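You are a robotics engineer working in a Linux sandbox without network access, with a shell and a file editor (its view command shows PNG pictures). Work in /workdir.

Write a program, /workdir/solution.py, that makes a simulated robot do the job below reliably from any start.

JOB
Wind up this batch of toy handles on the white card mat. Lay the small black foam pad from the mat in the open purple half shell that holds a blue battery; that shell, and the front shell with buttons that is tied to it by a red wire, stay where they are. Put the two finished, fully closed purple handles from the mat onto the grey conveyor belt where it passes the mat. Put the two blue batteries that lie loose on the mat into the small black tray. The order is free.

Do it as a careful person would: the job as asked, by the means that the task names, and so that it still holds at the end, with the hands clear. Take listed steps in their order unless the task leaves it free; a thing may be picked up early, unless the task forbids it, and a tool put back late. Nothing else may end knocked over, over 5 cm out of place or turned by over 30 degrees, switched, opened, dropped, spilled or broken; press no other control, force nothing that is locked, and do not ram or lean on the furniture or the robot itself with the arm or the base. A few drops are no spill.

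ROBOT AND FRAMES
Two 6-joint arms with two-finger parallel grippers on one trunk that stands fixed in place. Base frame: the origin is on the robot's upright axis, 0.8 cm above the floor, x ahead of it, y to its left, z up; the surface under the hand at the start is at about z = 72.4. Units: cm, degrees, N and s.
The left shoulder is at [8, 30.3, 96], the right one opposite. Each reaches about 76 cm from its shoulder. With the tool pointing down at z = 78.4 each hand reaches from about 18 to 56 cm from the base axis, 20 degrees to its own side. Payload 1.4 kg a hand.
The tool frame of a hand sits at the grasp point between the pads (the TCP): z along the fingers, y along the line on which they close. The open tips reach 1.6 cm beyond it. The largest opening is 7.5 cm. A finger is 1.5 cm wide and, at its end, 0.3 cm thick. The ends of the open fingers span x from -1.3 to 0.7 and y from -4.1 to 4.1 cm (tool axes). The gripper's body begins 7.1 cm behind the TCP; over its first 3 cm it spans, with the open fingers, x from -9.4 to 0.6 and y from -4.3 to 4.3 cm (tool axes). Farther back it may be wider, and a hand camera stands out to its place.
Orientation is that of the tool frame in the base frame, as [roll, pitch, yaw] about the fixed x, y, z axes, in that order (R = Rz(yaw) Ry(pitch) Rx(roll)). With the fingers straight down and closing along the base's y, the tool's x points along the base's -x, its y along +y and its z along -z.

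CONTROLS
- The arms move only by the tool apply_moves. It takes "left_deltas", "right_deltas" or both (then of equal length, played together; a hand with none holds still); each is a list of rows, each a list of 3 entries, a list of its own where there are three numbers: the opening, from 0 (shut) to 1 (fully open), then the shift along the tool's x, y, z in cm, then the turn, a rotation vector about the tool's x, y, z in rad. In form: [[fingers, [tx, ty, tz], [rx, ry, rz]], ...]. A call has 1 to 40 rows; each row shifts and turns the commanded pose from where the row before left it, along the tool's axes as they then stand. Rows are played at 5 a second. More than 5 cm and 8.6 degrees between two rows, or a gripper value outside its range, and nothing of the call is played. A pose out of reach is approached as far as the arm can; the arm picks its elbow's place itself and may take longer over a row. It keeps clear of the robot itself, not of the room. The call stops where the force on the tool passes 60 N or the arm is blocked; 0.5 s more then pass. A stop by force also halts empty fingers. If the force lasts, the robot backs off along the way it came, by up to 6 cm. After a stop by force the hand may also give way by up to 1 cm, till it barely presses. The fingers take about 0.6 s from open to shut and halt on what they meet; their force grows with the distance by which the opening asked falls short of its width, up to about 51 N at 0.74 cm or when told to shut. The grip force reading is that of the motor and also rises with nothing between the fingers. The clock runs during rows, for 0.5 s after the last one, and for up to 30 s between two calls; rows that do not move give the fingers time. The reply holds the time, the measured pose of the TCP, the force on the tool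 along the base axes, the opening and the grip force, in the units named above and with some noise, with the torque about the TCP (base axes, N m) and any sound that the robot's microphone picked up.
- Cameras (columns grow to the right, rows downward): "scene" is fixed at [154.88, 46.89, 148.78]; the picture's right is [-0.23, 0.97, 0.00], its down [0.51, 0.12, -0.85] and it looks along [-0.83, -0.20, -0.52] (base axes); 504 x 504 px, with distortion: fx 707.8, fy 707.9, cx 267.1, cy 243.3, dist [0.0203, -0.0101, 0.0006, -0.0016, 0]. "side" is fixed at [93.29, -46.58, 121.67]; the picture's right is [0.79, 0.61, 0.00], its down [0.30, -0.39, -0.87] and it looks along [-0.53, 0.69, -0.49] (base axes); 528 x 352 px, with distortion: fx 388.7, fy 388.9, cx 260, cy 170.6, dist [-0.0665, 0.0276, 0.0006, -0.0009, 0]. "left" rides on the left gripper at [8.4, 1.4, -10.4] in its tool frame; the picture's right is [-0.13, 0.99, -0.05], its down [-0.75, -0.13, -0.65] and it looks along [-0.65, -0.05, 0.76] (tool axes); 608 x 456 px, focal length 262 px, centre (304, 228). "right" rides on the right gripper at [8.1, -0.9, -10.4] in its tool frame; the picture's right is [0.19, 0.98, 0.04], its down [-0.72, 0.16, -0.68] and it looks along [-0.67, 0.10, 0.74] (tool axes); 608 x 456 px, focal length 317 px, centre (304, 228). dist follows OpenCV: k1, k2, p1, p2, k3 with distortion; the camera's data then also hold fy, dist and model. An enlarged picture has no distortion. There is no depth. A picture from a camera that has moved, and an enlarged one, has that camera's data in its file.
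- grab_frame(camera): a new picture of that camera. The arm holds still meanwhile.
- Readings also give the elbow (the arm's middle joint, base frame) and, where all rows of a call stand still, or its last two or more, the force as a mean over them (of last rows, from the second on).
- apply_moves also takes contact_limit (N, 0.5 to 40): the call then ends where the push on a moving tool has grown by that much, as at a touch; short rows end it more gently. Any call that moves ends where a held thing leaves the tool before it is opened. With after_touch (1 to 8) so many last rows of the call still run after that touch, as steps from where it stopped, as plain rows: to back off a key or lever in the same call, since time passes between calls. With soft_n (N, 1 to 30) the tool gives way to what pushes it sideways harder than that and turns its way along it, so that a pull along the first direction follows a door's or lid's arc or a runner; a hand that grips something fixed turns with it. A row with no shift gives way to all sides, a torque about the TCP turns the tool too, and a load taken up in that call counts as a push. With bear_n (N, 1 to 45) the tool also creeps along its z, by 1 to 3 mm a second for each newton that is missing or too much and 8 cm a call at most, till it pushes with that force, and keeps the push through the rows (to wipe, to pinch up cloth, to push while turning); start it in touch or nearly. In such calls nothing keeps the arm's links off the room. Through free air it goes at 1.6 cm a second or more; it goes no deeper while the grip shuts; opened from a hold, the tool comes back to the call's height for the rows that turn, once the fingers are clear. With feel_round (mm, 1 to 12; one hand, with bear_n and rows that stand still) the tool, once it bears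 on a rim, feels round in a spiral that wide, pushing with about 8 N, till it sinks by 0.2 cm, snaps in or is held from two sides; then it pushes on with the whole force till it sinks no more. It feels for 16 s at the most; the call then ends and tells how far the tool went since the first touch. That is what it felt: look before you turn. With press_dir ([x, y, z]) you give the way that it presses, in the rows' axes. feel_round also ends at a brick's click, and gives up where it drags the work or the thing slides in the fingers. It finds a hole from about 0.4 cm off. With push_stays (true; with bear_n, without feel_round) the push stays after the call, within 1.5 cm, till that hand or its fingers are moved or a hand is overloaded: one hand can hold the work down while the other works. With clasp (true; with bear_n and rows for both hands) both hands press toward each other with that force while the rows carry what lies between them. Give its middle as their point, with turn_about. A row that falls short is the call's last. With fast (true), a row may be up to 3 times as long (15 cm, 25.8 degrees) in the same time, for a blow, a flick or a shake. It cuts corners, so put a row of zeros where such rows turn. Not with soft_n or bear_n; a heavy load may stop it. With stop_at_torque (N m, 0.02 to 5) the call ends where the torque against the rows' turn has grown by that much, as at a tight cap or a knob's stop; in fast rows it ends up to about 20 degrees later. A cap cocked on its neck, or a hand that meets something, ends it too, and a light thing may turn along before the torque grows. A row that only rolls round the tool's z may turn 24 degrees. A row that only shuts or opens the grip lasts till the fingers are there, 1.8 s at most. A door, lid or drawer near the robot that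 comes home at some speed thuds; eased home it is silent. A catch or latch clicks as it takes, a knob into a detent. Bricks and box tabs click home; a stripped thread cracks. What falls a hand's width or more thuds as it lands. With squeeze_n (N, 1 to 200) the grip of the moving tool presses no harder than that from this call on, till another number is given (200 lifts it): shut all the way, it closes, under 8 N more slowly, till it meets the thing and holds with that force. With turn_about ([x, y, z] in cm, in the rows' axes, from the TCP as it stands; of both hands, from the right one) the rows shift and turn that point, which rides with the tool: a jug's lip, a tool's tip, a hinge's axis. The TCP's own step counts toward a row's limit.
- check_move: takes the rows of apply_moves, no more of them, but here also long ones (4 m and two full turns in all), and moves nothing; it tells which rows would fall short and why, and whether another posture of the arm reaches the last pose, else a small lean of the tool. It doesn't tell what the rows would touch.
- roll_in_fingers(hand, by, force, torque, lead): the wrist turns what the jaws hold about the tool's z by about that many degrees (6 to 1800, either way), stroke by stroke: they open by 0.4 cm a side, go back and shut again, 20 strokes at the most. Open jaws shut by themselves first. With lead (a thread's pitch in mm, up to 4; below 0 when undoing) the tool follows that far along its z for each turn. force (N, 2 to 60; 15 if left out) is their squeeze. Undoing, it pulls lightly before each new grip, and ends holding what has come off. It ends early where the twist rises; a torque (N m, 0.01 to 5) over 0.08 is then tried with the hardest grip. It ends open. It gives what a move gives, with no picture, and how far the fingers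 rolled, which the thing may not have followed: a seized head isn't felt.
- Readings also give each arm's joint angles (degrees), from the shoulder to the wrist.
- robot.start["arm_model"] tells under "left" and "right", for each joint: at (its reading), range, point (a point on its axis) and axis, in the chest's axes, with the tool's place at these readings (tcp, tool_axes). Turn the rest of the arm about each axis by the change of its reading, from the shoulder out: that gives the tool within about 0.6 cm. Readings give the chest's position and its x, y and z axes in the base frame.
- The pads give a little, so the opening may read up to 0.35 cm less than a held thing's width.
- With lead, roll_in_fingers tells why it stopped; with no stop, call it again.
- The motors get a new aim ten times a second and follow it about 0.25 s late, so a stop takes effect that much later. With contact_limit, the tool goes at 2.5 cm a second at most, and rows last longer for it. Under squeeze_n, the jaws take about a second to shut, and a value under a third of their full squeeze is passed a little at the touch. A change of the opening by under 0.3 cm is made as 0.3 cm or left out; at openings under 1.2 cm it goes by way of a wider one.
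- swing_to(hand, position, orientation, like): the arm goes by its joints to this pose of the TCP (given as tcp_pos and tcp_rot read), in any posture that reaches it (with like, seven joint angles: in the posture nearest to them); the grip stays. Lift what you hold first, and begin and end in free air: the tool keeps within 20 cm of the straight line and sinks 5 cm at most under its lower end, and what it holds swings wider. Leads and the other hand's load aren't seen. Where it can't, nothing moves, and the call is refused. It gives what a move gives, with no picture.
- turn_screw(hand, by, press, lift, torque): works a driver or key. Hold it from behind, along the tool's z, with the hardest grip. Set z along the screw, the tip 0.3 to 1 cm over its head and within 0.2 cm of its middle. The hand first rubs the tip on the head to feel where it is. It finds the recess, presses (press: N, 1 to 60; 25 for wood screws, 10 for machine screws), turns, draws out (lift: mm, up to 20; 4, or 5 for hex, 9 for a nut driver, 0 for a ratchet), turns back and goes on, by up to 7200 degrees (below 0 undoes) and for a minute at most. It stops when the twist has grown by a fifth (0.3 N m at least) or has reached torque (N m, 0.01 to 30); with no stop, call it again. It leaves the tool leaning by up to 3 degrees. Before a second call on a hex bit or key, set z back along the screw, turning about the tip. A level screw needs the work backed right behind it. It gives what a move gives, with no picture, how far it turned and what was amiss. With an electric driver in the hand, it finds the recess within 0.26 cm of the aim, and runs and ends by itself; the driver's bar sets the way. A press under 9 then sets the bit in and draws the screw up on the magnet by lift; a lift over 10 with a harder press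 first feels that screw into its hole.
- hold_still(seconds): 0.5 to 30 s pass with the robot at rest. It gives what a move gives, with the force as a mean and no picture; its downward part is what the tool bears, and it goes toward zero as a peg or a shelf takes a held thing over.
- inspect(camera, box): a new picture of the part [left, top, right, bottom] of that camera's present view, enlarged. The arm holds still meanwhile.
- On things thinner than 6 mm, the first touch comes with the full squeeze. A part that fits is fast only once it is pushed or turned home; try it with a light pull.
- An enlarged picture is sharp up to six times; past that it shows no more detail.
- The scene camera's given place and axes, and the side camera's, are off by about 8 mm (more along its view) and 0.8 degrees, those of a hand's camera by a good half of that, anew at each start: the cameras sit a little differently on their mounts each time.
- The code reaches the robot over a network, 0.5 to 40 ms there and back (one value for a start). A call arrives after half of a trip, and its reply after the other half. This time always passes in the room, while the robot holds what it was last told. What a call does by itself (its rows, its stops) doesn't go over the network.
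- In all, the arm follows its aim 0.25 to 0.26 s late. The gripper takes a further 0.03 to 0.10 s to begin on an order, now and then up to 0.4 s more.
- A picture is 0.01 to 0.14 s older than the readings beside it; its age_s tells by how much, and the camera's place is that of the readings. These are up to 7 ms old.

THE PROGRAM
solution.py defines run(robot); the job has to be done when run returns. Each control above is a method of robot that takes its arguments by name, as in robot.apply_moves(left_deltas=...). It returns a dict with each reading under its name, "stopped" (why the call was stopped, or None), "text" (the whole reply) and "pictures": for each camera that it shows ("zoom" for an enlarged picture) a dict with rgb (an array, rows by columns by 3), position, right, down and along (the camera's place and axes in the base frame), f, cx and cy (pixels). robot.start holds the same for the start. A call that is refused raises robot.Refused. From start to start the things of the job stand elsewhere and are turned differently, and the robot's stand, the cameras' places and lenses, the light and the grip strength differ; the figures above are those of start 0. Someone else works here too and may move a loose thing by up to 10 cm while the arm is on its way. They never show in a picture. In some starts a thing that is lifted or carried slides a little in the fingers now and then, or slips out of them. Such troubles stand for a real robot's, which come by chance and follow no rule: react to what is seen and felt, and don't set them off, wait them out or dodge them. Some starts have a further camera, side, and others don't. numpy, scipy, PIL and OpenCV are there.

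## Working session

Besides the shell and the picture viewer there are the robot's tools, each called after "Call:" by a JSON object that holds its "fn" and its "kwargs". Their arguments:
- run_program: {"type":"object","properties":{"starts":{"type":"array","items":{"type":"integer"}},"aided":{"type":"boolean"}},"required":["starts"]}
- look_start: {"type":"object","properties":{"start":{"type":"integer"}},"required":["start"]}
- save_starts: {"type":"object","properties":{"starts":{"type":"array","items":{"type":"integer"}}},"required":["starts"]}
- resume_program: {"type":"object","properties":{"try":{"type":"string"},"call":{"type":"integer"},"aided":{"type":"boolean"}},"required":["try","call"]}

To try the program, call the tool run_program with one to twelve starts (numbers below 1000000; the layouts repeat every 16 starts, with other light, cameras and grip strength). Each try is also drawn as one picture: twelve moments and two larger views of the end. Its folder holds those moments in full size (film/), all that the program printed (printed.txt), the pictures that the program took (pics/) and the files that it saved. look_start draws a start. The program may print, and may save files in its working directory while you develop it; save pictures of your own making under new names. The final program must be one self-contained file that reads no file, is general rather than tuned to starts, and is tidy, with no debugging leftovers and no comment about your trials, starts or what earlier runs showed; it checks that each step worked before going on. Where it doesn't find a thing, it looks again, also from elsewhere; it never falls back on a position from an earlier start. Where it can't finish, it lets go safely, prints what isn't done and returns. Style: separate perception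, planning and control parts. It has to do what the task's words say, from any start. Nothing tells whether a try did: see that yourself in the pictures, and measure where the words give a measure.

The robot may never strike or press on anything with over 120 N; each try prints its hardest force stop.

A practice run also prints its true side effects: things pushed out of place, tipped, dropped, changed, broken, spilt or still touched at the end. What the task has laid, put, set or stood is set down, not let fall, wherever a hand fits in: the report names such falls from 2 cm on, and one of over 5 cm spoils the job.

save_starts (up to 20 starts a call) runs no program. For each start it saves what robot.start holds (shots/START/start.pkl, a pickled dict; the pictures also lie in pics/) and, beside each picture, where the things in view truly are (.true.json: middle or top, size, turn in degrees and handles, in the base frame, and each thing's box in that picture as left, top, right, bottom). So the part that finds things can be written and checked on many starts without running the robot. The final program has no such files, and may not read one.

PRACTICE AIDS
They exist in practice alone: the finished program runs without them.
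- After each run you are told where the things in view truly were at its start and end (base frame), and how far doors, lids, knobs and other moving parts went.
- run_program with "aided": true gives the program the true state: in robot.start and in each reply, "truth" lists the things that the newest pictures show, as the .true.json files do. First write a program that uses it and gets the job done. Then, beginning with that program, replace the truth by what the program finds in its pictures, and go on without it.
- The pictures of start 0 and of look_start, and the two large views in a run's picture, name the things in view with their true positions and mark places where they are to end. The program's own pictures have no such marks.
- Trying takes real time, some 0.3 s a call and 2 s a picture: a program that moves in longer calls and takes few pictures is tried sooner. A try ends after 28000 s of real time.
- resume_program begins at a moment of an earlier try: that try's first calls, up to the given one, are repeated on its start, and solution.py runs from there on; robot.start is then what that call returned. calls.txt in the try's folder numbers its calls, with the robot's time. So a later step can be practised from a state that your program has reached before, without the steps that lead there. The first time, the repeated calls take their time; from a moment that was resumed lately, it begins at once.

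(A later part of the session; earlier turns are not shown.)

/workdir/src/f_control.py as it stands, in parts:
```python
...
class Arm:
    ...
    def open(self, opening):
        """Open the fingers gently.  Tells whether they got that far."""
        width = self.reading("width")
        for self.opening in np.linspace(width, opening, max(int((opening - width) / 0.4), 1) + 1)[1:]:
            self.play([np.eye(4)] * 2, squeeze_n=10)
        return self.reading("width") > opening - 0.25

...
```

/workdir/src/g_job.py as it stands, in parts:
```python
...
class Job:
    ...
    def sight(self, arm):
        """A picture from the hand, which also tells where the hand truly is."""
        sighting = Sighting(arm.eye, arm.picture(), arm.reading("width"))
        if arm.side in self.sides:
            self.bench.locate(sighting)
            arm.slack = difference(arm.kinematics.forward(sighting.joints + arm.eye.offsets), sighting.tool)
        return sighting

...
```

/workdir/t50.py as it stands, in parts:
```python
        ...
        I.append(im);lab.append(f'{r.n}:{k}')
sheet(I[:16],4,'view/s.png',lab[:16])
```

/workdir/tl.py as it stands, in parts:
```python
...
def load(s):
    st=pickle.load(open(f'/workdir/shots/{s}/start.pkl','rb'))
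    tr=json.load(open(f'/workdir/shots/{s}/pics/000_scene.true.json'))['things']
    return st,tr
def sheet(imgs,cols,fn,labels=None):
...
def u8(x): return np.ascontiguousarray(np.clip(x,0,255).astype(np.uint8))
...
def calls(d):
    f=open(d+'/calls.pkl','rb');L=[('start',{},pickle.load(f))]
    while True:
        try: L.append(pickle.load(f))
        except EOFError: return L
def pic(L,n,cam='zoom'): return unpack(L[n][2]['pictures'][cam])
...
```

Call:
{"fn": "run_program", "kwargs": {"starts": [6024,6025,6026,6027,6028,6029,6030,6031]}}

```text
start 6024: the program ran to its end; ended at 300 s after 181 calls; force stops 0; side effects: none; picture: runs/029_start6024/film.png
truly, at the start (base frame, cm): foam pad middle [44.7, 33.6, 82.8]; toy handle number one middle [41.2, 20.5, 83.0], turned -80.0 degrees; finished handle number twelve middle [28.1, 8.4, 84.0], turned -172.0 degrees; conveyor belt top [74.6, 19.7, 82.0], turned -89.0 degrees; finished handle number fourteen middle [54.8, 5.9, 84.0], turned -170.0 degrees; spare battery middle [47.8, 7.1, 82.9], turned -78.0 degrees; small parts tray top [35.0, -10.8, 82.3], turned -86.0 degrees; spare battery middle [39.6, 10.6, 83.0], turned -23.0 degrees; shell tray middle [39.4, -31.3, 84.4], turned -87.0 degrees; spare back shell middle [38.1, -29.3, 83.0], turned 93.0 degrees; cracked back shell middle [40.8, -33.6, 83.0], turned -87.0 degrees; spare back shell middle [40.7, -25.1, 83.0], turned -87.0 degrees; spare back shell middle [38.2, -37.8, 83.1], turned 92.0 degrees; wire tool rest middle [45.5, -17.7, 84.8], turned -87.0 degrees; start button middle [44.9, -49.6, 89.1], slid to -0.0 (shut 0.0, open 0.4); small parts tray middle [35.0, -10.8, 83.0], turned -86.0 degrees
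truly, at the end (base frame, cm): foam pad middle [35.6, 19.5, 84.2]; toy handle number one middle [41.3, 20.5, 83.0], turned -80.0 degrees; finished handle number twelve middle [65.8, 28.8, 83.7], turned -178.0 degrees; conveyor belt top [74.6, 19.7, 82.0], turned -89.0 degrees; finished handle number fourteen middle [70.3, 10.0, 83.8], turned 9.0 degrees; spare battery middle [37.5, -11.1, 83.0], turned -61.0 degrees; small parts tray top [35.0, -10.8, 82.3], turned -86.0 degrees; spare battery middle [33.9, -10.3, 83.0], turned -73.0 degrees; crumpled wad of tape middle [26.2, 51.9, 87.6], turned -17.0 degrees; flat strip of tape middle [26.5, 48.9, 82.3], turned -104.0 degrees; start button middle [44.9, -49.6, 89.1], slid to -0.0 (shut 0.0, open 0.4); stop button middle [45.0, -53.7, 89.1], slid to -0.0 (shut 0.0, open 0.4); spare back shell middle [38.2, -37.8, 83.1], turned 92.0 degrees; speed dial middle [45.1, -59.5, 89.7], turned to 0.0 degrees (shut -90.0, open 90.0); cracked back shell middle [40.8, -33.6, 83.0], turned -87.0 degrees; shell tray middle [39.4, -31.3, 84.4], turned -87.0 degrees
truly, parts that move: start button slides from 0 (shut) to 4 (open) mm: -0 at the start, -0 to -0 on the way, -0 at the end; stop button slides from 0 (shut) to 4 (open) mm: -0 at the start, -0 to -0 on the way, -0 at the end; speed dial turns from -90 (shut) to 90 (open) degrees: 0 at the start, 0 to 0 on the way, 0 at the end; toy handle number one minus button slides from 0 (shut) to 1 (open) mm: -0 at the start, -0 to -0 on the way, -0 at the end; toy handle number one plus button slides from 0 (shut) to 1 (open) mm: -0 at the start, -0 to -0 on the way, -0 at the end; toy handle number one mode button slides from 0 (shut) to 1 (open) mm: -0 at the start, -0 to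 -0 on the way, -0 at the end; toy handle number one power button slides from 0 (shut) to 1 (open) mm: -0 at the start, -0 to -0 on the way, -0 at the end; finished handle number twelve power button slides from 0 (shut) to 1 (open) mm: -0 at the start, -0 to -0 on the way, -0 at the end

start 6025: the program ran to its end; ended at 343 s after 196 calls; force stops 0; side effects: none; picture: runs/029_start6025/film.png
truly, at the start (base frame, cm): foam pad middle [48.1, 33.4, 83.4]; toy handle number one middle [43.3, 20.6, 83.6], turned -85.0 degrees; finished handle number twelve middle [56.0, 11.2, 84.6], turned -179.0 degrees; conveyor belt top [76.7, 16.5, 82.5], turned -94.0 degrees; finished handle number fourteen middle [28.2, 10.8, 84.6], turned -7.0 degrees; spare battery middle [47.2, 4.5, 83.5], turned -160.0 degrees; small parts tray top [42.5, -9.2, 82.8], turned -87.0 degrees; spare battery middle [37.9, 8.6, 83.5], turned -24.0 degrees; shell tray middle [35.9, -32.0, 85.0], turned -94.0 degrees; spare back shell middle [37.8, -25.9, 83.6], turned -94.0 degrees; spare back shell middle [34.8, -29.9, 83.6], turned 86.0 degrees; cracked back shell middle [36.9, -34.4, 83.6], turned -94.0 degrees; spare back shell middle [33.9, -38.4, 83.6], turned 86.0 degrees; wire tool rest middle [43.9, -18.1, 85.4], turned -92.0 degrees; finished handle number fourteen power button middle [28.5, 13.1, 86.7], slid to -0.0 (shut 0.0, open 0.1); finished handle number fourteen mode button middle [28.3, 11.5, 86.5], slid to -0.0 (shut 0.0, open 0.1)
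truly, at the end (base frame, cm): foam pad middle [37.7, 20.2, 84.8]; toy handle number one middle [43.3, 20.6, 83.6], turned -85.0 degrees; finished handle number twelve middle [69.1, 29.7, 84.3], turned 175.0 degrees; conveyor belt top [76.7, 16.5, 82.5], turned -94.0 degrees; finished handle number fourteen middle [68.4, 7.8, 84.3], turned -5.0 degrees; spare battery middle [40.0, -9.2, 83.5], turned 116.0 degrees; small parts tray top [42.5, -9.2, 82.8], turned -87.0 degrees; spare battery middle [44.6, -9.3, 83.5], turned -64.0 degrees; crumpled wad of tape middle [31.3, 53.5, 88.2], turned -22.0 degrees; start button middle [40.1, -50.1, 89.7], slid to -0.0 (shut 0.0, open 0.4); flat strip of tape middle [31.3, 50.5, 82.8], turned -109.0 degrees; stop button middle [39.8, -54.3, 89.7], slid to -0.0 (shut 0.0, open 0.4); spare back shell middle [33.9, -38.4, 83.6], turned 86.0 degrees; speed dial middle [39.4, -60.0, 90.3], turned to 0.0 degrees (shut -90.0, open 90.0); cracked back shell middle [36.9, -34.4, 83.6], turned -94.0 degrees; shell tray middle [35.9, -32.0, 85.0], turned -94.0 degrees
truly, parts that move: finished handle number fourteen power button slides from 0 (shut) to 1 (open) mm: -0 at the start, -0 to -0 on the way, -0 at the end; finished handle number fourteen mode button slides from 0 (shut) to 1 (open) mm: -0 at the start, -0 to -0 on the way, -0 at the end; start button slides from 0 (shut) to 4 (open) mm: -0 at the start, -0 to -0 on the way, -0 at the end; stop button slides from 0 (shut) to 4 (open) mm: -0 at the start, -0 to -0 on the way, -0 at the end; speed dial turns from -90 (shut) to 90 (open) degrees: 0 at the start, 0 to 0 on the way, 0 at the end; direction switch turns from -30 (shut) to 30 (open) degrees: -30 at the start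, -30 to -30 on the way, -30 at the end; toy handle number one minus button slides from 0 (shut) to 1 (open) mm: -0 at the start, -0 to -0 on the way, -0 at the end; toy handle number one plus button slides from 0 (shut) to 1 (open) mm: -0 at the start, -0 to -0 on the way, -0 at the end
Looking again: the handle isn't where it was expected.

start 6026: the program ran to its end; ended at 301 s after 181 calls; force stops 0; side effects: none; picture: runs/029_start6026/film.png
truly, at the start (base frame, cm): foam pad middle [40.9, 29.8, 73.8]; toy handle number one middle [37.3, 18.4, 74.0], turned -82.0 degrees; finished handle number twelve middle [50.1, 12.8, 74.9], turned 169.0 degrees; conveyor belt top [66.8, 16.4, 73.0], turned -91.0 degrees; finished handle number fourteen middle [24.1, 10.5, 74.9], turned 0.0 degrees; spare battery middle [30.9, -0.7, 73.9], turned 48.0 degrees; small parts tray top [38.7, -7.9, 73.3], turned -93.0 degrees; spare battery middle [37.3, 1.9, 73.9], turned 146.0 degrees; small parts tray middle [38.7, -7.9, 74.0], turned -93.0 degrees; wire tool rest middle [39.1, -15.6, 75.4], turned -89.0 degrees; crumpled wad of tape middle [26.1, -2.2, 73.4], turned -129.0 degrees; card mat top [36.7, 21.3, 73.3], turned -89.0 degrees; battery middle [38.4, 18.5, 74.3], turned -82.0 degrees; crumpled wad of tape middle [22.8, -1.8, 73.3], turned -16.0 degrees; battery lead middle [34.8, 16.3, 74.2]; crumpled wad of tape middle [25.2, 46.7, 78.0], turned -19.0 degrees
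truly, at the end (base frame, cm): foam pad middle [32.8, 17.7, 75.0]; toy handle number one middle [37.3, 18.4, 74.0], turned -82.0 degrees; finished handle number twelve middle [58.8, 7.0, 74.6], turned 180.0 degrees; conveyor belt top [66.8, 16.4, 73.0], turned -91.0 degrees; finished handle number fourteen middle [61.5, 26.8, 74.6], turned -16.0 degrees; spare battery middle [36.9, -7.8, 74.0], turned 63.0 degrees; small parts tray top [38.7, -7.9, 73.3], turned -93.0 degrees; spare battery middle [41.1, -8.0, 74.0], turned 64.0 degrees; crumpled wad of tape middle [25.2, 46.7, 78.0], turned -19.0 degrees; start button middle [37.8, -43.8, 79.4], slid to -0.0 (shut 0.0, open 0.4); stop button middle [37.7, -47.5, 79.4], slid to -0.0 (shut 0.0, open 0.4); speed dial middle [37.6, -52.6, 79.9], turned to 0.0 degrees (shut -90.0, open 90.0); direction switch middle [37.5, -57.2, 79.9], turned to -30.0 degrees (shut -30.0, open 30.0); reset button middle [42.4, -50.8, 79.4], slid to -0.0 (shut 0.0, open 0.4); flat strip of tape middle [25.3, 44.1, 73.3], turned -106.0 degrees; main switch middle [37.4, -61.8, 79.9], turned to 45.0 degrees (shut -45.0, open 45.0)
truly, parts that move: finished handle number fourteen minus button slides from 0 (shut) to 1 (open) mm: -0 at the start, -0 to -0 on the way, -0 at the end; finished handle number fourteen plus button slides from 0 (shut) to 1 (open) mm: -0 at the start, -0 to -0 on the way, -0 at the end; start button slides from 0 (shut) to 4 (open) mm: -0 at the start, -0 to -0 on the way, -0 at the end; stop button slides from 0 (shut) to 4 (open) mm: -0 at the start, -0 to -0 on the way, -0 at the end; speed dial turns from -90 (shut) to 90 (open) degrees: 0 at the start, 0 to 0 on the way, 0 at the end; toy handle number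 one power button slides from 0 (shut) to 1 (open) mm: -0 at the start, -0 to -0 on the way, -0 at the end; toy handle number one mode button slides from 0 (shut) to 1 (open) mm: -0 at the start, -0 to -0 on the way, -0 at the end; toy handle number one plus button slides from 0 (shut) to 1 (open) mm: -0 at the start, -0 to -0 on the way, -0 at the end

start 6027: the program ran to its end; ended at 331 s after 200 calls; force stops 0; side effects: none; picture: runs/029_start6027/film.png
truly, at the start (base frame, cm): foam pad middle [56.6, 14.7, 84.7]; toy handle number one middle [51.2, 2.0, 84.9], turned -88.0 degrees; finished handle number twelve middle [35.5, -8.5, 85.9], turned 174.0 degrees; conveyor belt top [84.9, -3.7, 83.8], turned -97.0 degrees; finished handle number fourteen middle [63.6, -16.5, 85.9], turned 163.0 degrees; spare battery middle [53.3, -15.5, 84.8], turned 93.0 degrees; small parts tray top [47.2, -27.6, 84.1], turned -93.0 degrees; spare battery middle [59.1, -10.9, 84.8], turned -130.0 degrees; flat strip of tape middle [40.4, 32.9, 84.1], turned -112.0 degrees; crumpled wad of tape middle [40.6, 36.0, 89.6], turned -25.0 degrees; small parts tray middle [47.2, -27.6, 84.9], turned -93.0 degrees; crumpled wad of tape middle [36.0, -20.4, 84.2], turned -135.0 degrees; wire tool rest middle [50.0, -37.3, 86.7], turned -95.0 degrees; crumpled wad of tape middle [32.1, -19.6, 84.2], turned -22.0 degrees; spare back shell middle [44.0, -43.7, 84.9], turned -95.0 degrees; spare back shell middle [40.8, -47.6, 84.9], turned 85.0 degrees
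truly, at the end (base frame, cm): foam pad middle [46.1, 2.0, 86.1]; toy handle number one middle [51.2, 2.0, 84.9], turned -88.0 degrees; finished handle number twelve middle [74.0, 6.1, 85.7], turned 175.0 degrees; conveyor belt top [84.9, -3.7, 83.8], turned -97.0 degrees; finished handle number fourteen middle [73.1, -15.3, 85.6], turned 175.0 degrees; spare battery middle [49.4, -28.4, 84.9], turned 98.0 degrees; small parts tray top [47.2, -27.6, 84.1], turned -93.0 degrees; spare battery middle [45.2, -27.6, 84.9], turned 123.0 degrees; spare back shell middle [40.8, -47.6, 84.9], turned 85.0 degrees; crumpled wad of tape middle [40.6, 36.0, 89.6], turned -25.0 degrees; shell tray middle [41.9, -49.8, 86.3], turned -95.0 degrees; spare back shell middle [44.0, -43.7, 84.9], turned -95.0 degrees; cracked back shell middle [42.9, -52.3, 84.9], turned -95.0 degrees; spare back shell middle [39.8, -56.2, 84.9], turned 85.0 degrees; wire tool rest middle [50.0, -37.3, 86.7], turned -95.0 degrees; flat strip of tape middle [40.4, 32.9, 84.1], turned -112.0 degrees
truly, parts that move: finished handle number twelve power button slides from 0 (shut) to 1 (open) mm: -0 at the start, -0 to -0 on the way, -0 at the end; toy handle number one minus button slides from 0 (shut) to 1 (open) mm: -0 at the start, -0 to -0 on the way, -0 at the end; toy handle number one plus button slides from 0 (shut) to 1 (open) mm: -0 at the start, -0 to -0 on the way, -0 at the end; toy handle number one mode button slides from 0 (shut) to 1 (open) mm: -0 at the start, -0 to -0 on the way, -0 at the end; toy handle number one power button slides from 0 (shut) to 1 (open) mm: -0 at the start, -0 to -0 on the way, -0 at the end; finished handle number twelve minus button slides from 0 (shut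) to 1 (open) mm: -0 at the start, -0 to -0 on the way, -0 at the end; finished handle number twelve plus button slides from 0 (shut) to 1 (open) mm: -0 at the start, -0 to -0 on the way, -0 at the end; finished handle number twelve mode button slides from 0 (shut) to 1 (open) mm: -0 at the start, -0 to -0 on the way, -0 at the end

start 6028: the program ran to its end; ended at 311 s after 177 calls; force stops 0; side effects: none; picture: runs/029_start6028/film.png
truly, at the start (base frame, cm): foam pad middle [47.8, 37.8, 82.9]; toy handle number one middle [44.6, 24.5, 83.1], turned -79.0 degrees; finished handle number twelve middle [58.0, 15.0, 84.1], turned 171.0 degrees; conveyor belt top [78.4, 24.4, 82.0], turned -88.0 degrees; finished handle number fourteen middle [30.3, 16.1, 84.1], turned 3.0 degrees; spare battery middle [40.0, 2.8, 83.0], turned -103.0 degrees; small parts tray top [47.0, -6.5, 82.3], turned -85.0 degrees; spare battery middle [42.8, 12.1, 83.0], turned -97.0 degrees; shell tray middle [44.2, -28.3, 84.5], turned -88.0 degrees; spare back shell middle [42.9, -26.3, 83.1], turned 92.0 degrees; cracked back shell middle [45.5, -30.6, 83.1], turned -88.0 degrees; spare back shell middle [42.8, -34.9, 83.1], turned 91.0 degrees; spare back shell middle [45.5, -22.0, 83.1], turned -88.0 degrees; finished handle number fourteen power button middle [30.2, 18.4, 86.2], slid to -0.0 (shut 0.0, open 0.1); finished handle number fourteen mode button middle [30.3, 16.8, 86.1], slid to -0.0 (shut 0.0, open 0.1); wire tool rest middle [49.7, -14.2, 85.0], turned -86.0 degrees
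truly, at the end (base frame, cm): foam pad middle [39.0, 23.4, 84.3]; toy handle number one middle [44.6, 24.5, 83.1], turned -79.0 degrees; finished handle number twelve middle [71.3, 37.4, 83.9], turned 169.0 degrees; conveyor belt top [78.4, 24.4, 82.0], turned -88.0 degrees; finished handle number fourteen middle [69.7, 15.8, 83.8], turned 7.0 degrees; spare battery middle [49.4, -6.8, 83.1], turned -72.0 degrees; small parts tray top [47.0, -6.4, 82.3], turned -85.0 degrees; spare battery middle [44.1, -6.1, 83.1], turned -73.0 degrees; crumpled wad of tape middle [28.7, 56.0, 87.7], turned -16.0 degrees; flat strip of tape middle [29.0, 53.0, 82.3], turned -103.0 degrees; start button middle [49.7, -46.5, 89.3], slid to -0.0 (shut 0.0, open 0.4); flat strip of tape middle [26.6, 29.8, 82.3], turned -56.0 degrees; stop button middle [49.9, -50.7, 89.3], slid to -0.0 (shut 0.0, open 0.4); spare back shell middle [42.8, -34.9, 83.1], turned 91.0 degrees; speed dial middle [50.1, -56.6, 89.9], turned to 0.0 degrees (shut -90.0, open 90.0); cracked back shell middle [45.5, -30.6, 83.1], turned -88.0 degrees
truly, parts that move: finished handle number fourteen power button slides from 0 (shut) to 1 (open) mm: -0 at the start, -0 to -0 on the way, -0 at the end; finished handle number fourteen mode button slides from 0 (shut) to 1 (open) mm: -0 at the start, -0 to -0 on the way, -0 at the end; start button slides from 0 (shut) to 4 (open) mm: -0 at the start, -0 to -0 on the way, -0 at the end; stop button slides from 0 (shut) to 4 (open) mm: -0 at the start, -0 to -0 on the way, -0 at the end; toy handle number one minus button slides from 0 (shut) to 1 (open) mm: -0 at the start, -0 to -0 on the way, -0 at the end; toy handle number one plus button slides from 0 (shut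) to 1 (open) mm: -0 at the start, -0 to -0 on the way, -0 at the end; toy handle number one mode button slides from 0 (shut) to 1 (open) mm: -0 at the start, -0 to -0 on the way, -0 at the end; toy handle number one power button slides from 0 (shut) to 1 (open) mm: -0 at the start, -0 to -0 on the way, -0 at the end

start 6029: the program ran to its end; ended at 313 s after 182 calls; force stops 0; side effects: none; picture: runs/029_start6029/film.png
truly, at the start (base frame, cm): foam pad middle [51.5, 29.7, 81.7]; toy handle number one middle [49.4, 16.7, 81.9], turned -74.0 degrees; finished handle number twelve middle [37.0, 4.6, 82.9], turned -168.0 degrees; conveyor belt top [82.0, 19.0, 80.9], turned -83.0 degrees; finished handle number fourteen middle [63.1, 6.6, 82.9], turned 170.0 degrees; spare battery middle [44.1, 2.1, 81.9], turned 9.0 degrees; small parts tray top [55.6, -12.6, 81.2], turned -85.0 degrees; spare battery middle [48.8, 1.0, 81.9], turned -164.0 degrees; flat strip of tape middle [31.7, 20.4, 81.2], turned -51.0 degrees; finished handle number twelve minus button middle [36.6, 6.7, 84.6], slid to -0.0 (shut 0.0, open 0.1); finished handle number twelve plus button middle [36.9, 5.3, 84.7], slid to -0.0 (shut 0.0, open 0.1); finished handle number twelve power button middle [37.5, 2.5, 84.9], slid to -0.0 (shut 0.0, open 0.1); finished handle number twelve mode button middle [37.2, 4.0, 84.8], slid to -0.0 (shut 0.0, open 0.1); crumpled wad of tape middle [36.6, -7.8, 81.2], turned -8.0 degrees; crumpled wad of tape middle [40.4, -7.6, 81.3], turned -121.0 degrees; battery lead middle [47.0, 14.0, 82.2]
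truly, at the end (base frame, cm): foam pad middle [44.4, 15.2, 82.9]; toy handle number one middle [49.4, 16.8, 81.9], turned -74.0 degrees; finished handle number twelve middle [70.8, 28.2, 82.6], turned 5.0 degrees; conveyor belt top [82.0, 19.0, 80.9], turned -83.0 degrees; finished handle number fourteen middle [73.6, 8.5, 82.6], turned -173.0 degrees; spare battery middle [53.2, -13.3, 81.9], turned -97.0 degrees; small parts tray top [55.6, -12.6, 81.2], turned -85.0 degrees; spare battery middle [58.0, -12.5, 81.9], turned 71.0 degrees; crumpled wad of tape middle [31.8, 45.8, 86.4], turned -11.0 degrees; flat strip of tape middle [32.3, 43.1, 81.2], turned -98.0 degrees; foam tray middle [44.4, 59.8, 83.6], turned -80.0 degrees; flat strip of tape middle [31.8, 20.5, 81.2], turned -51.0 degrees; spare back shell middle [52.8, -40.5, 82.0], turned 100.0 degrees; round parts dish middle [42.5, 72.2, 87.0], turned -83.0 degrees; spare back shell middle [51.6, -32.3, 82.0], turned 100.0 degrees; shell tray middle [53.1, -34.0, 83.3], turned -80.0 degrees
truly, parts that move: finished handle number twelve minus button slides from 0 (shut) to 1 (open) mm: -0 at the start, -0 to -0 on the way, -0 at the end; finished handle number twelve plus button slides from 0 (shut) to 1 (open) mm: -0 at the start, -0 to -0 on the way, -0 at the end; finished handle number twelve power button slides from 0 (shut) to 1 (open) mm: -0 at the start, -0 to -0 on the way, -0 at the end; finished handle number twelve mode button slides from 0 (shut) to 1 (open) mm: -0 at the start, -0 to -0 on the way, -0 at the end; toy handle number one minus button slides from 0 (shut) to 1 (open) mm: -0 at the start, -0 to -0 on the way, -0 at the end; toy handle number one plus button slides from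 0 (shut) to 1 (open) mm: -0 at the start, -0 to -0 on the way, -0 at the end; toy handle number one mode button slides from 0 (shut) to 1 (open) mm: -0 at the start, -0 to -0 on the way, -0 at the end; toy handle number one power button slides from 0 (shut) to 1 (open) mm: -0 at the start, -0 to -0 on the way, -0 at the end

start 6030: the program ran to its end; ended at 308 s after 179 calls; force stops 0; side effects: none; picture: runs/029_start6030/film.png
truly, at the start (base frame, cm): foam pad middle [50.6, 37.5, 84.1]; toy handle number one middle [47.8, 24.0, 84.3], turned -77.0 degrees; finished handle number twelve middle [33.4, 17.3, 85.4], turned -173.0 degrees; conveyor belt top [81.9, 25.1, 83.3], turned -85.0 degrees; finished handle number fourteen middle [61.5, 13.2, 85.4], turned 177.0 degrees; spare battery middle [41.9, 6.7, 84.3], turned 106.0 degrees; small parts tray top [50.4, -6.9, 83.6], turned -89.0 degrees; spare battery middle [53.0, 10.5, 84.3], turned 92.0 degrees; spare back shell middle [47.5, -26.7, 84.4], turned 97.0 degrees; shell tray middle [49.0, -28.5, 85.8], turned -83.0 degrees; spare back shell middle [48.2, -35.3, 84.4], turned 96.0 degrees; cracked back shell middle [50.5, -30.8, 84.4], turned -83.0 degrees; spare back shell middle [49.8, -22.1, 84.4], turned -83.0 degrees; finished handle number twelve minus button middle [33.1, 19.5, 87.1], slid to -0.0 (shut 0.0, open 0.1); finished handle number twelve plus button middle [33.3, 18.1, 87.2], slid to -0.0 (shut 0.0, open 0.1); finished handle number twelve mode button middle [33.5, 16.7, 87.3], slid to -0.0 (shut 0.0, open 0.1)
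truly, at the end (base frame, cm): foam pad middle [43.0, 22.7, 85.4]; toy handle number one middle [47.8, 24.0, 84.3], turned -77.0 degrees; finished handle number twelve middle [72.1, 15.2, 85.1], turned -175.0 degrees; conveyor belt top [81.9, 25.1, 83.3], turned -85.0 degrees; finished handle number fourteen middle [74.2, 36.8, 85.1], turned 171.0 degrees; spare battery middle [51.9, -6.6, 84.4], turned 79.0 degrees; small parts tray top [50.4, -6.9, 83.6], turned -89.0 degrees; spare battery middle [47.5, -7.2, 84.4], turned 55.0 degrees; crumpled wad of tape middle [30.7, 55.1, 89.0], turned -13.0 degrees; flat strip of tape middle [31.1, 52.1, 83.6], turned -100.0 degrees; flat strip of tape middle [29.5, 28.6, 83.6], turned -53.0 degrees; spare back shell middle [48.2, -35.3, 84.4], turned 96.0 degrees; start button middle [55.6, -47.3, 90.6], slid to -0.0 (shut 0.0, open 0.4); shell tray middle [49.0, -28.5, 85.8], turned -83.0 degrees; cracked back shell middle [50.5, -30.8, 84.4], turned -83.0 degrees; spare back shell middle [47.5, -26.7, 84.4], turned 97.0 degrees
truly, parts that move: finished handle number twelve minus button slides from 0 (shut) to 1 (open) mm: -0 at the start, -0 to -0 on the way, -0 at the end; finished handle number twelve plus button slides from 0 (shut) to 1 (open) mm: -0 at the start, -0 to -0 on the way, -0 at the end; finished handle number twelve mode button slides from 0 (shut) to 1 (open) mm: -0 at the start, -0 to -0 on the way, -0 at the end; start button slides from 0 (shut) to 4 (open) mm: -0 at the start, -0 to -0 on the way, -0 at the end; finished handle number twelve power button slides from 0 (shut) to 1 (open) mm: -0 at the start, -0 to -0 on the way, -0 at the end; toy handle number one plus button slides from 0 (shut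) to 1 (open) mm: -0 at the start, -0 to -0 on the way, -0 at the end; toy handle number one mode button slides from 0 (shut) to 1 (open) mm: -0 at the start, -0 to -0 on the way, -0 at the end; toy handle number one minus button slides from 0 (shut) to 1 (open) mm: -0 at the start, -0 to -0 on the way, -0 at the end

start 6031: the program ran to its end; ended at 312 s after 175 calls; force stops 0; side effects: none; picture: runs/029_start6031/film.png
truly, at the start (base frame, cm): foam pad middle [44.6, 37.4, 83.4]; toy handle number one middle [40.6, 24.3, 83.6], turned -82.0 degrees; finished handle number twelve middle [23.6, 12.9, 84.6], turned -3.0 degrees; conveyor belt top [74.3, 22.2, 82.5], turned -91.0 degrees; finished handle number fourteen middle [54.3, 11.8, 84.6], turned -176.0 degrees; spare battery middle [32.6, 8.4, 83.5], turned -164.0 degrees; small parts tray top [42.6, -6.2, 82.8], turned -87.0 degrees; spare battery middle [46.4, 12.0, 83.5], turned -5.0 degrees; cracked back shell middle [38.2, -30.0, 83.6], turned -89.0 degrees; shell tray middle [36.9, -27.6, 85.0], turned -89.0 degrees; spare back shell middle [35.6, -25.7, 83.6], turned 91.0 degrees; spare back shell middle [35.5, -34.2, 83.6], turned 91.0 degrees; spare back shell middle [38.3, -21.4, 83.6], turned -89.0 degrees; wire tool rest middle [43.6, -14.4, 85.6], turned -88.0 degrees; finished handle number twelve power button middle [23.8, 15.2, 86.7], slid to -0.0 (shut 0.0, open 0.1); toy handle number one minus button middle [38.2, 19.5, 85.0], slid to -0.0 (shut 0.0, open 0.1)
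truly, at the end (base frame, cm): foam pad middle [35.3, 23.4, 84.8]; toy handle number one middle [40.6, 24.3, 83.6], turned -82.0 degrees; finished handle number twelve middle [67.7, 34.5, 84.3], turned -16.0 degrees; conveyor belt top [74.3, 22.2, 82.5], turned -91.0 degrees; finished handle number fourteen middle [65.1, 11.7, 84.3], turned 179.0 degrees; spare battery middle [45.1, -5.0, 83.6], turned 83.0 degrees; small parts tray top [42.6, -6.2, 82.8], turned -87.0 degrees; spare battery middle [40.2, -6.7, 83.6], turned 81.0 degrees; crumpled wad of tape middle [26.6, 56.6, 88.2], turned -19.0 degrees; start button middle [41.7, -46.8, 89.8], slid to -0.0 (shut 0.0, open 0.4); stop button middle [41.6, -51.1, 89.8], slid to -0.0 (shut 0.0, open 0.4); speed dial middle [41.5, -56.9, 90.3], turned to 0.0 degrees (shut -90.0, open 90.0); flat strip of tape middle [26.7, 53.6, 82.8], turned -106.0 degrees; spare back shell middle [35.5, -34.2, 83.6], turned 91.0 degrees; reset button middle [46.9, -54.9, 89.8], slid to -0.0 (shut 0.0, open 0.4); flat strip of tape middle [23.0, 30.6, 82.8], turned -59.0 degrees
truly, parts that move: finished handle number twelve power button slides from 0 (shut) to 1 (open) mm: -0 at the start, -0 to -0 on the way, -0 at the end; toy handle number one minus button slides from 0 (shut) to 1 (open) mm: -0 at the start, -0 to -0 on the way, -0 at the end; stop button slides from 0 (shut) to 4 (open) mm: -0 at the start, -0 to -0 on the way, -0 at the end; speed dial turns from -90 (shut) to 90 (open) degrees: 0 at the start, 0 to 0 on the way, 0 at the end; direction switch turns from -30 (shut) to 30 (open) degrees: -30 at the start, -30 to -30 on the way, -30 at the end; toy handle number one plus button slides from 0 (shut) to 1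 (open) mm: -0 at the start, -0 to -0 on the way, -0 at the end; toy handle number one mode button slides from 0 (shut) to 1 (open) mm: -0 at the start, -0 to -0 on the way, -0 at the end; toy handle number one power button slides from 0 (shut) to 1 (open) mm: -0 at the start, -0 to -0 on the way, -0 at the end
```

```bash
cd /workdir && for f in runs/029*/dbg.txt; do echo -n "$(echo $f | cut -c15-18) "; sed -n '/PLAN foam/,$p' $f | grep "shut w\| open \|laid pad\|track open" | cut -c1-60 | sed 's/  */ /g' | tr '\n' '|'; echo; done; grep -n "LAYOUT\|PLAN h\|STOP\|track h\|sound\|heard" runs/029_start6025/dbg.txt | cut -c1-230; grep -h "STOP\|sound\|heard" runs/029*/dbg.txt | head; grep -h cpu runs/029*/dbg.txt | xargs
```

```text
6024  #142 shut w 1.12 1.0 [45.17 33.08 84.27]|track open shell 0.73 0.35 [-0.07 -0.09 0. ] 0| #151 open 1.62 1.63| #154 open 2.8 2.82|laid pad 0.77 -5.25|laid pad 0.88 -5.25|
6025  #161 shut w 0.87 2.4 [48.63 33.28 85.71]|track open shell 0.92 0.25 [-0.36 0.05 0. ] 1| #169 open 1.54 1.55| #172 open 2.72 2.76|laid pad 0.77 -5.15|laid pad 0.8 -5.45|
6026  #138 shut w 0.71 1.5 [40.49 29.37 75.11]|track open shell 0.83 0.28 [ 0.34 -0.11 0. ] -1| #148 open 1.52 1.51| #151 open 2.7 2.73|laid pad 0.77 -4.95|laid pad 0.95 -4.5|
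6027  #138 shut w 0.89 1.6 [56.21 14.23 86.34]|track open shell 0.93 0.36 [ 0.2 -0.1 0. ] -1| #148 open 1.67 1.68| #151 open 2.85 2.88|laid pad 0.76 -4.95|laid pad 0.9 -5.2|laid pad 0.92 -4.95|
6028  #139 shut w 1.13 1.2 [47.38 37.91 83.67]|track open shell 0.76 0.3 [-0.05 0.01 0. ] 1| #148 open 1.7 1.73| #151 open 2.88 2.83|laid pad 0.77 -5.3|laid pad 0.78 -5.85|
6029  #143 shut w 0.99 1.7 [51.09 30.51 83.06]|track open shell 0.78 0.28 [0.32 0.03 0. ] 1| #152 open 1.58 1.59| #155 open 2.76 2.79|laid pad 0.77 -5.2|laid pad 0.94 -4.8|
6030  #141 shut w 1.12 1.5 [50.19 37.31 85.14]|track open shell 0.75 0.31 [ 0.09 -0.43 0. ] -1| #150 open 1.59 1.62| #153 open 2.77 2.74|laid pad 0.77 -5.0|laid pad 0.85 -5.2|
6031  #137 shut w 1.04 1.4 [44.37 37.02 84.92]|track open shell 0.86 0.35 [-0.32 -0.13 0. ] 1| #146 open 1.69 1.74| #149 open 2.87 2.85|laid pad 0.77 -5.25|laid pad 0.88 -5.2|
34:LAYOUT ha[-11.9, -13.7] ha[-13.6, 14.3] fr[-7.4, 0.3] op[-3.1, -0.4] ba[-19.1, -5.0] ba[-15.2, 4.4] tr[-32.9, -0.7] ha[19.3, -19.2] ha[21.2, -4.9] fo[9.7, -5.2] [ -0.   -18.52  -0.2 ]
91:PLAN handle left a-16>-30 b0 span0 m9 @6.5,6.9,0 c4.9 lift2.5 [56.99 11.76 84.14] [69.24 29.68 83.84]
95:track handle 1.01 0.96 [0.07 0.06 0.  ] 0
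98:track handle 1.0 0.98 [0.49 0.01 0.  ] 0
119:track handle 0.86 0.96 [-0.02  0.5   0.  ] 2
120:PLAN handle left a20>34 b-16 span0 m6 @-15.2,7.0,0 c3.7 lift3.5 [29.04 10.29 84.14] [67.98  7.97 83.84]
123:track handle 0.97 0.89 [ 0.07 -0.1   0.  ] 1
126:track handle 0.97 0.9 [ 0.13 -0.    0.  ] 0
146:track handle 0.95 0.93 [-1.71 -1.65  0.  ] 1
173:LAYOUT ha[-15.4, -25.9]* ha[6.7, -26.2]* fr[-7.4, 0.9] op[-3.0, -0.3] ba[-33.1, 1.9]* ba[-33.1, -2.7]* tr[-32.9, -0.6] ha[18.7, -19.5] ha[20.0, -5.2] fo[9.7, -5.2] [ -0.   -18.52  -0.2 ]
224:LAYOUT ha[-15.5, -25.9]* ha[6.6, -26.2]* fr[-7.4, 0.3] op[-3.0, -0.4] ba[-33.1, -2.7]* ba[-33.1, 1.9]* tr[-32.9, -0.7] ha[19.0, -19.5] ha[20.4, -5.2] fo[-3.6, 5.0]* [ -0.   -18.52  -0.2 ]
  #138 STOP stopped in row 5 (left hand): the held thing left the tool; the commanded pose is now the measured one []
  #120 None ['heard: click']
  #96 None ['heard: click']
cpu 49 cpu 57 cpu 50 cpu 49 cpu 51 cpu 52 cpu 47 cpu 53
```

```bash
cd /workdir && grep -H "heard\|sound" runs/0[12]*/dbg.txt | cut -c1-120; for f in $(grep -l "heard: click" runs/029*/dbg.txt); do echo $f; grep -B12 -A8 "heard: click" $f | cut -c1-130; done; grep -H -A1 "STOP" runs/029*/dbg.txt | cut -c1-100
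```

```text
runs/014_start23/dbg.txt:  #140 None ['heard: click, click']
runs/014_start23/dbg.txt:  #142 None ['heard: click']
runs/014_start23/dbg.txt:  #144 None ['heard: click']
runs/014_start23/dbg.txt:  #145 None ['heard: click']
runs/014_start23/dbg.txt:  #149 None ['heard: click']
runs/014_start35/dbg.txt:  #152 None ['heard: click, click']
runs/014_start35/dbg.txt:  #153 None ['heard: click, click']
runs/024_start5005/dbg.txt:  #118 None ['heard: click']
runs/024_start5012/dbg.txt:  #108 None ['heard: click, click, click']
runs/024_start5015/dbg.txt:  #92 None ['heard: click']
runs/029_start6028/dbg.txt:  #120 None ['heard: click']
runs/029_start6029/dbg.txt:  #96 None ['heard: click']
runs/029_start6028/dbg.txt
  #108 l p0.4 [29.09 16.19 87.38] err [0.05 0.04 0.08] Fz 2.0 w 5.4 pl 0.79 sag 0.13
  #109 l p0.4 [29.34 16.19 86.44] err [-0.08  0.07 -0.06] Fz 1.4 w 5.4 pl 0.79 sag 0.16
  #110 l p0.4 [29.6  16.19 85.49] err [ 0.09 -0.05 -0.01] Fz 1.4 w 5.4 pl 0.79 sag 0.16
  #111 l p0.4 [29.85 16.19 84.55] err [-0.02  0.06 -0.09] Fz 1.6 w 5.4 pl 0.79 sag 0.21
  #112 shut w 3.7 31.9 [29.81 16.25 84.4 ]
  #113 l p0.8 [29.75 16.43 88.05] err [-0.13  0.12 -0.01] Fz -3.1 w 3.7 pl 0.79 sag 0.21
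  #114 l p1.6 [68.93 16.1  87.97] err [-0.18 -0.21 -0.51] Fz -0.4 w 3.7 pl 0.77 sag 0.46
  #115 sight 0 slack [ 0.  0.  0. -0. -0. -0.]
  #116 l p0.8 [68.93 16.1  86.17] err [-0.11 -0.   -0.21] Fz 0.1 w 3.7 pl 0.77 sag 0.56
  #117 sight 0 slack [ 0.  0.  0. -0.  0. -0.]
  #118 l p0.4 [68.87 16.1  85.06] err [-0.04 -0.03 -0.17] Fz 0.5 w 3.7 pl 0.77 sag 0.65
  #119 l p0.4 [68.93 16.1  84.17] err [ 0.02 -0.03  0.14] Fz 1.0 w 3.7 pl 0.77 sag 0.58
  #120 None ['heard: click']
  #124 open 5.73 5.68
  #125 l p0.4 [68.75 16.09 85.17] err [-0.01  0.   -0.04] Fz -2.4 w 5.69 pl 0.77 sag 0.59
  #127 open 6.73 6.7
  #128 l p0.4 [66.04 15.99 89.17] err [ 0.33 -0.05  0.35] Fz 0.1 w 6.7 pl 0.77 sag 0.41
  #129 sight 13 slack [-0.16 -0.04 -0.12 -0.16  0.12 -0.13]
track handle 0.92 1.0 [-0.38 -0.08  0.  ] 2
PLAN foam pad left a-0>-0 b0 span0 m25 @-5.1,0.0,0 c1.1 lift4.0 [47.73 37.89 81.97] [38.92 23.6  83.35]
  #130 l p3.0 [47.73 37.89 88.88] err [ 0.23 -0.22  0.66] Fz 2.2 w 3.29 pl 0.78 sag 0.09
runs/029_start6029/dbg.txt
  #83 l p0.4 [62.5   7.87 84.08] err [ 0.03 -0.1  -0.02] Fz -0.3 w 4.9 pl 0.31 sag -0.5
  #84 shut w 3.48 35.1 [62.56  7.79 84.08]
  #85 l p0.8 [62.44  7.84 86.58] err [-0.3   0.05 -0.96] Fz -2.6 w 3.48 pl 0.49 sag -0.13
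  #86 l p0.8 [62.44  7.84 86.58] err [-0.34  0.11 -1.09] Fz -0.9 w 3.48 pl 0.47 sag 0.42
  #87 l p0.8 [62.44  7.84 86.58] err [-0.12 -0.05 -0.27] Fz -1.9 w 3.48 pl 0.47 sag 0.57
  #88 l p1.6 [71.76  9.37 86.31] err [-0.13 -0.14  0.06] Fz 0.4 w 3.48 pl 0.49 sag 0.56
  #89 sight 0 slack [-0.  0.  0.  0. -0.  0.]
  #90 l p0.8 [71.76  9.37 85.51] err [-0.14  0.08 -0.61] Fz -2.1 w 3.48 pl 0.55 sag 0.82
  #91 sight 0 slack [ 0.  0.  0. -0.  0. -0.]
  #92 l p0.4 [71.68  9.41 84.21] err [ 0.01 -0.01  0.39] Fz 0.9 w 3.48 pl 0.61 sag 0.67
  #93 l p0.4 [71.76  9.37 83.51] err [ 0.03 -0.05  0.48] Fz 1.8 w 3.48 pl 0.61 sag 0.43
  #94 l p0.4 [71.76  9.37 83.51] err [ 0.11 -0.03  0.45] Fz 3.8 w 3.48 pl 0.61 sag 0.2
  #96 None ['heard: click']
  #98 open 5.44 5.45
  #99 l p0.4 [71.46  9.34 84.51] err [ 0.64 -0.16  0.34] Fz -1.0 w 5.45 pl 0.58 sag 0.03
  #101 open 6.44 6.43
  #102 l p0.4 [66.79  8.8  88.51] err [-0.06  0.23 -0.52] Fz -1.5 w 6.45 pl 0.58 sag 0.29
  #103 sight 0 slack [ 0.  0.  0. -0. -0.  0.]
track handle 0.94 1.0 [-0.89  1.37  0.  ] -1
PLAN handle left a16>30 b-8 span0 m5 @4.3,5.3,0 c5.0 lift4.0 [36.84  5.26 81.31] [70.53 28.77 81.01]
  #104 l p3.0 [38.46  5.77 88.85] err [-0.02  0.24 -0.49] Fz 0.3 w 4.97 pl 0.57 sag 0.53
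runs/029_start6026/dbg.txt:  #138 STOP stopped in row 5 (left hand): the held thing left the tool; t
runs/029_start6026/dbg.txt-  #138 shut w 0.71 1.5 [40.49 29.37 75.11]
```

View /workdir/runs/029_start6029/film.png

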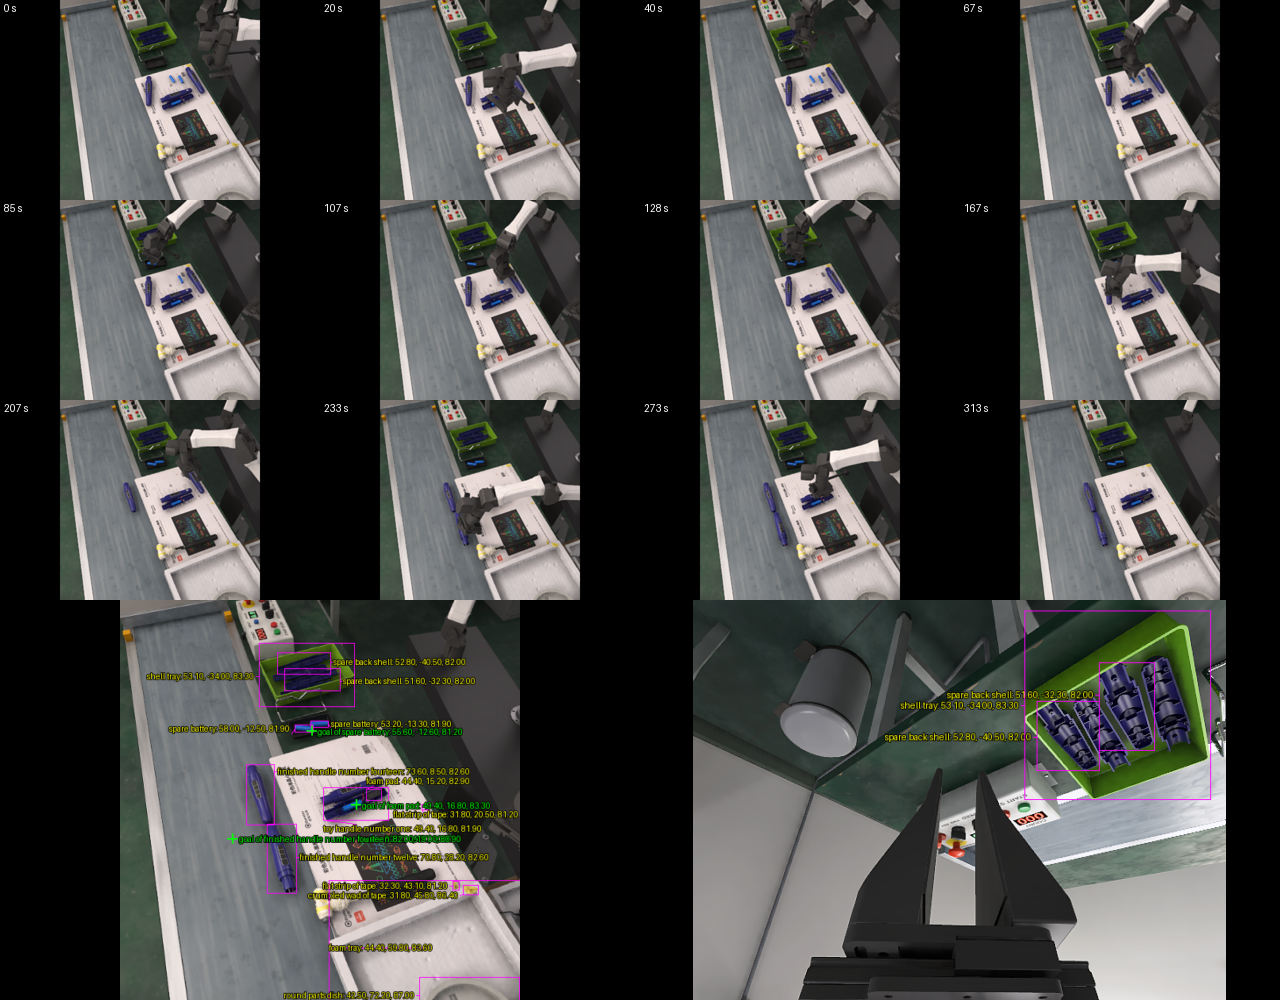

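```bash
cd /workdir && python - <<'E'
import json
j=json.load(open('shots/13/pics/000_scene.true.json'))
print([k for k in j])
for k in j:
    if k!='things': print(k,str(j[k])[:900])
for t in j['things']:
    if any(w in t['name'] for w in('foam pad','toy handle','conveyor','small parts','battery','goal','front','card')) and 'button' not in t['name']: print(t)
E
```

```text
['time_s', 'things']
time_s 0.0
{'name': 'foam pad', 'centre': [51.5, 29.7, 81.7], 'corners': [[52.9, 28.4, 82.0], [51.5, 31.7, 82.0], [50.2, 31.1, 81.5], [51.6, 27.8, 81.5]], 'top_z': 82.3, 'box': [252, 178, 263, 194]}
{'name': 'toy handle number one', 'centre': [49.4, 16.7, 81.9], 'size': [3.9, 18.0, 1.9], 'yaw': -74.0, 'tilt': 2, 'foot_top_z': [80.6, 83.3], 'box': [174, 195, 252, 228]}
{'name': 'conveyor belt', 'top': [82.0, 19.0, 80.9], 'size': [61.6, 28.7], 'yaw': -83.0}
{'name': 'spare battery', 'centre': [44.1, 2.1, 81.9], 'size': [1.4, 5.2, 1.4], 'yaw': 9.0, 'tilt': 0, 'foot_top_z': [81.1, 82.6], 'box': [136, 229, 157, 251]}
{'name': 'small parts tray', 'top': [55.6, -12.6, 81.2], 'size': [5.1, 11.6], 'yaw': -85.0}
{'name': 'spare battery', 'centre': [48.8, 1.0, 81.9], 'size': [1.4, 5.2, 1.4], 'yaw': -164.0, 'tilt': 0, 'foot_top_z': [81.1, 82.6], 'box': [149, 244, 168, 266]}
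```

```bash
cd /workdir && export OMP_NUM_THREADS=1 OPENBLAS_NUM_THREADS=1 && python - <<'E'
from tl import *
import re
I=[];lab=[]
for d in sorted(glob.glob('runs/029*')):
    t=open(d+'/dbg.txt').read();t=t[t.rindex('PLAN foam'):]
    n=int(re.findall(r'#(\d+) sight[^\n]*\nlaid pad',t)[0])+1
    L=calls(d);im=pic(L,n)['rgb'];I.append(cv2.resize(u8((im/255)**0.7*255),(420,315),interpolation=cv2.INTER_AREA));lab.append(d[-4:])
sheet(I,4,'view/s.png',lab)
E
```

```text
(no output)
```

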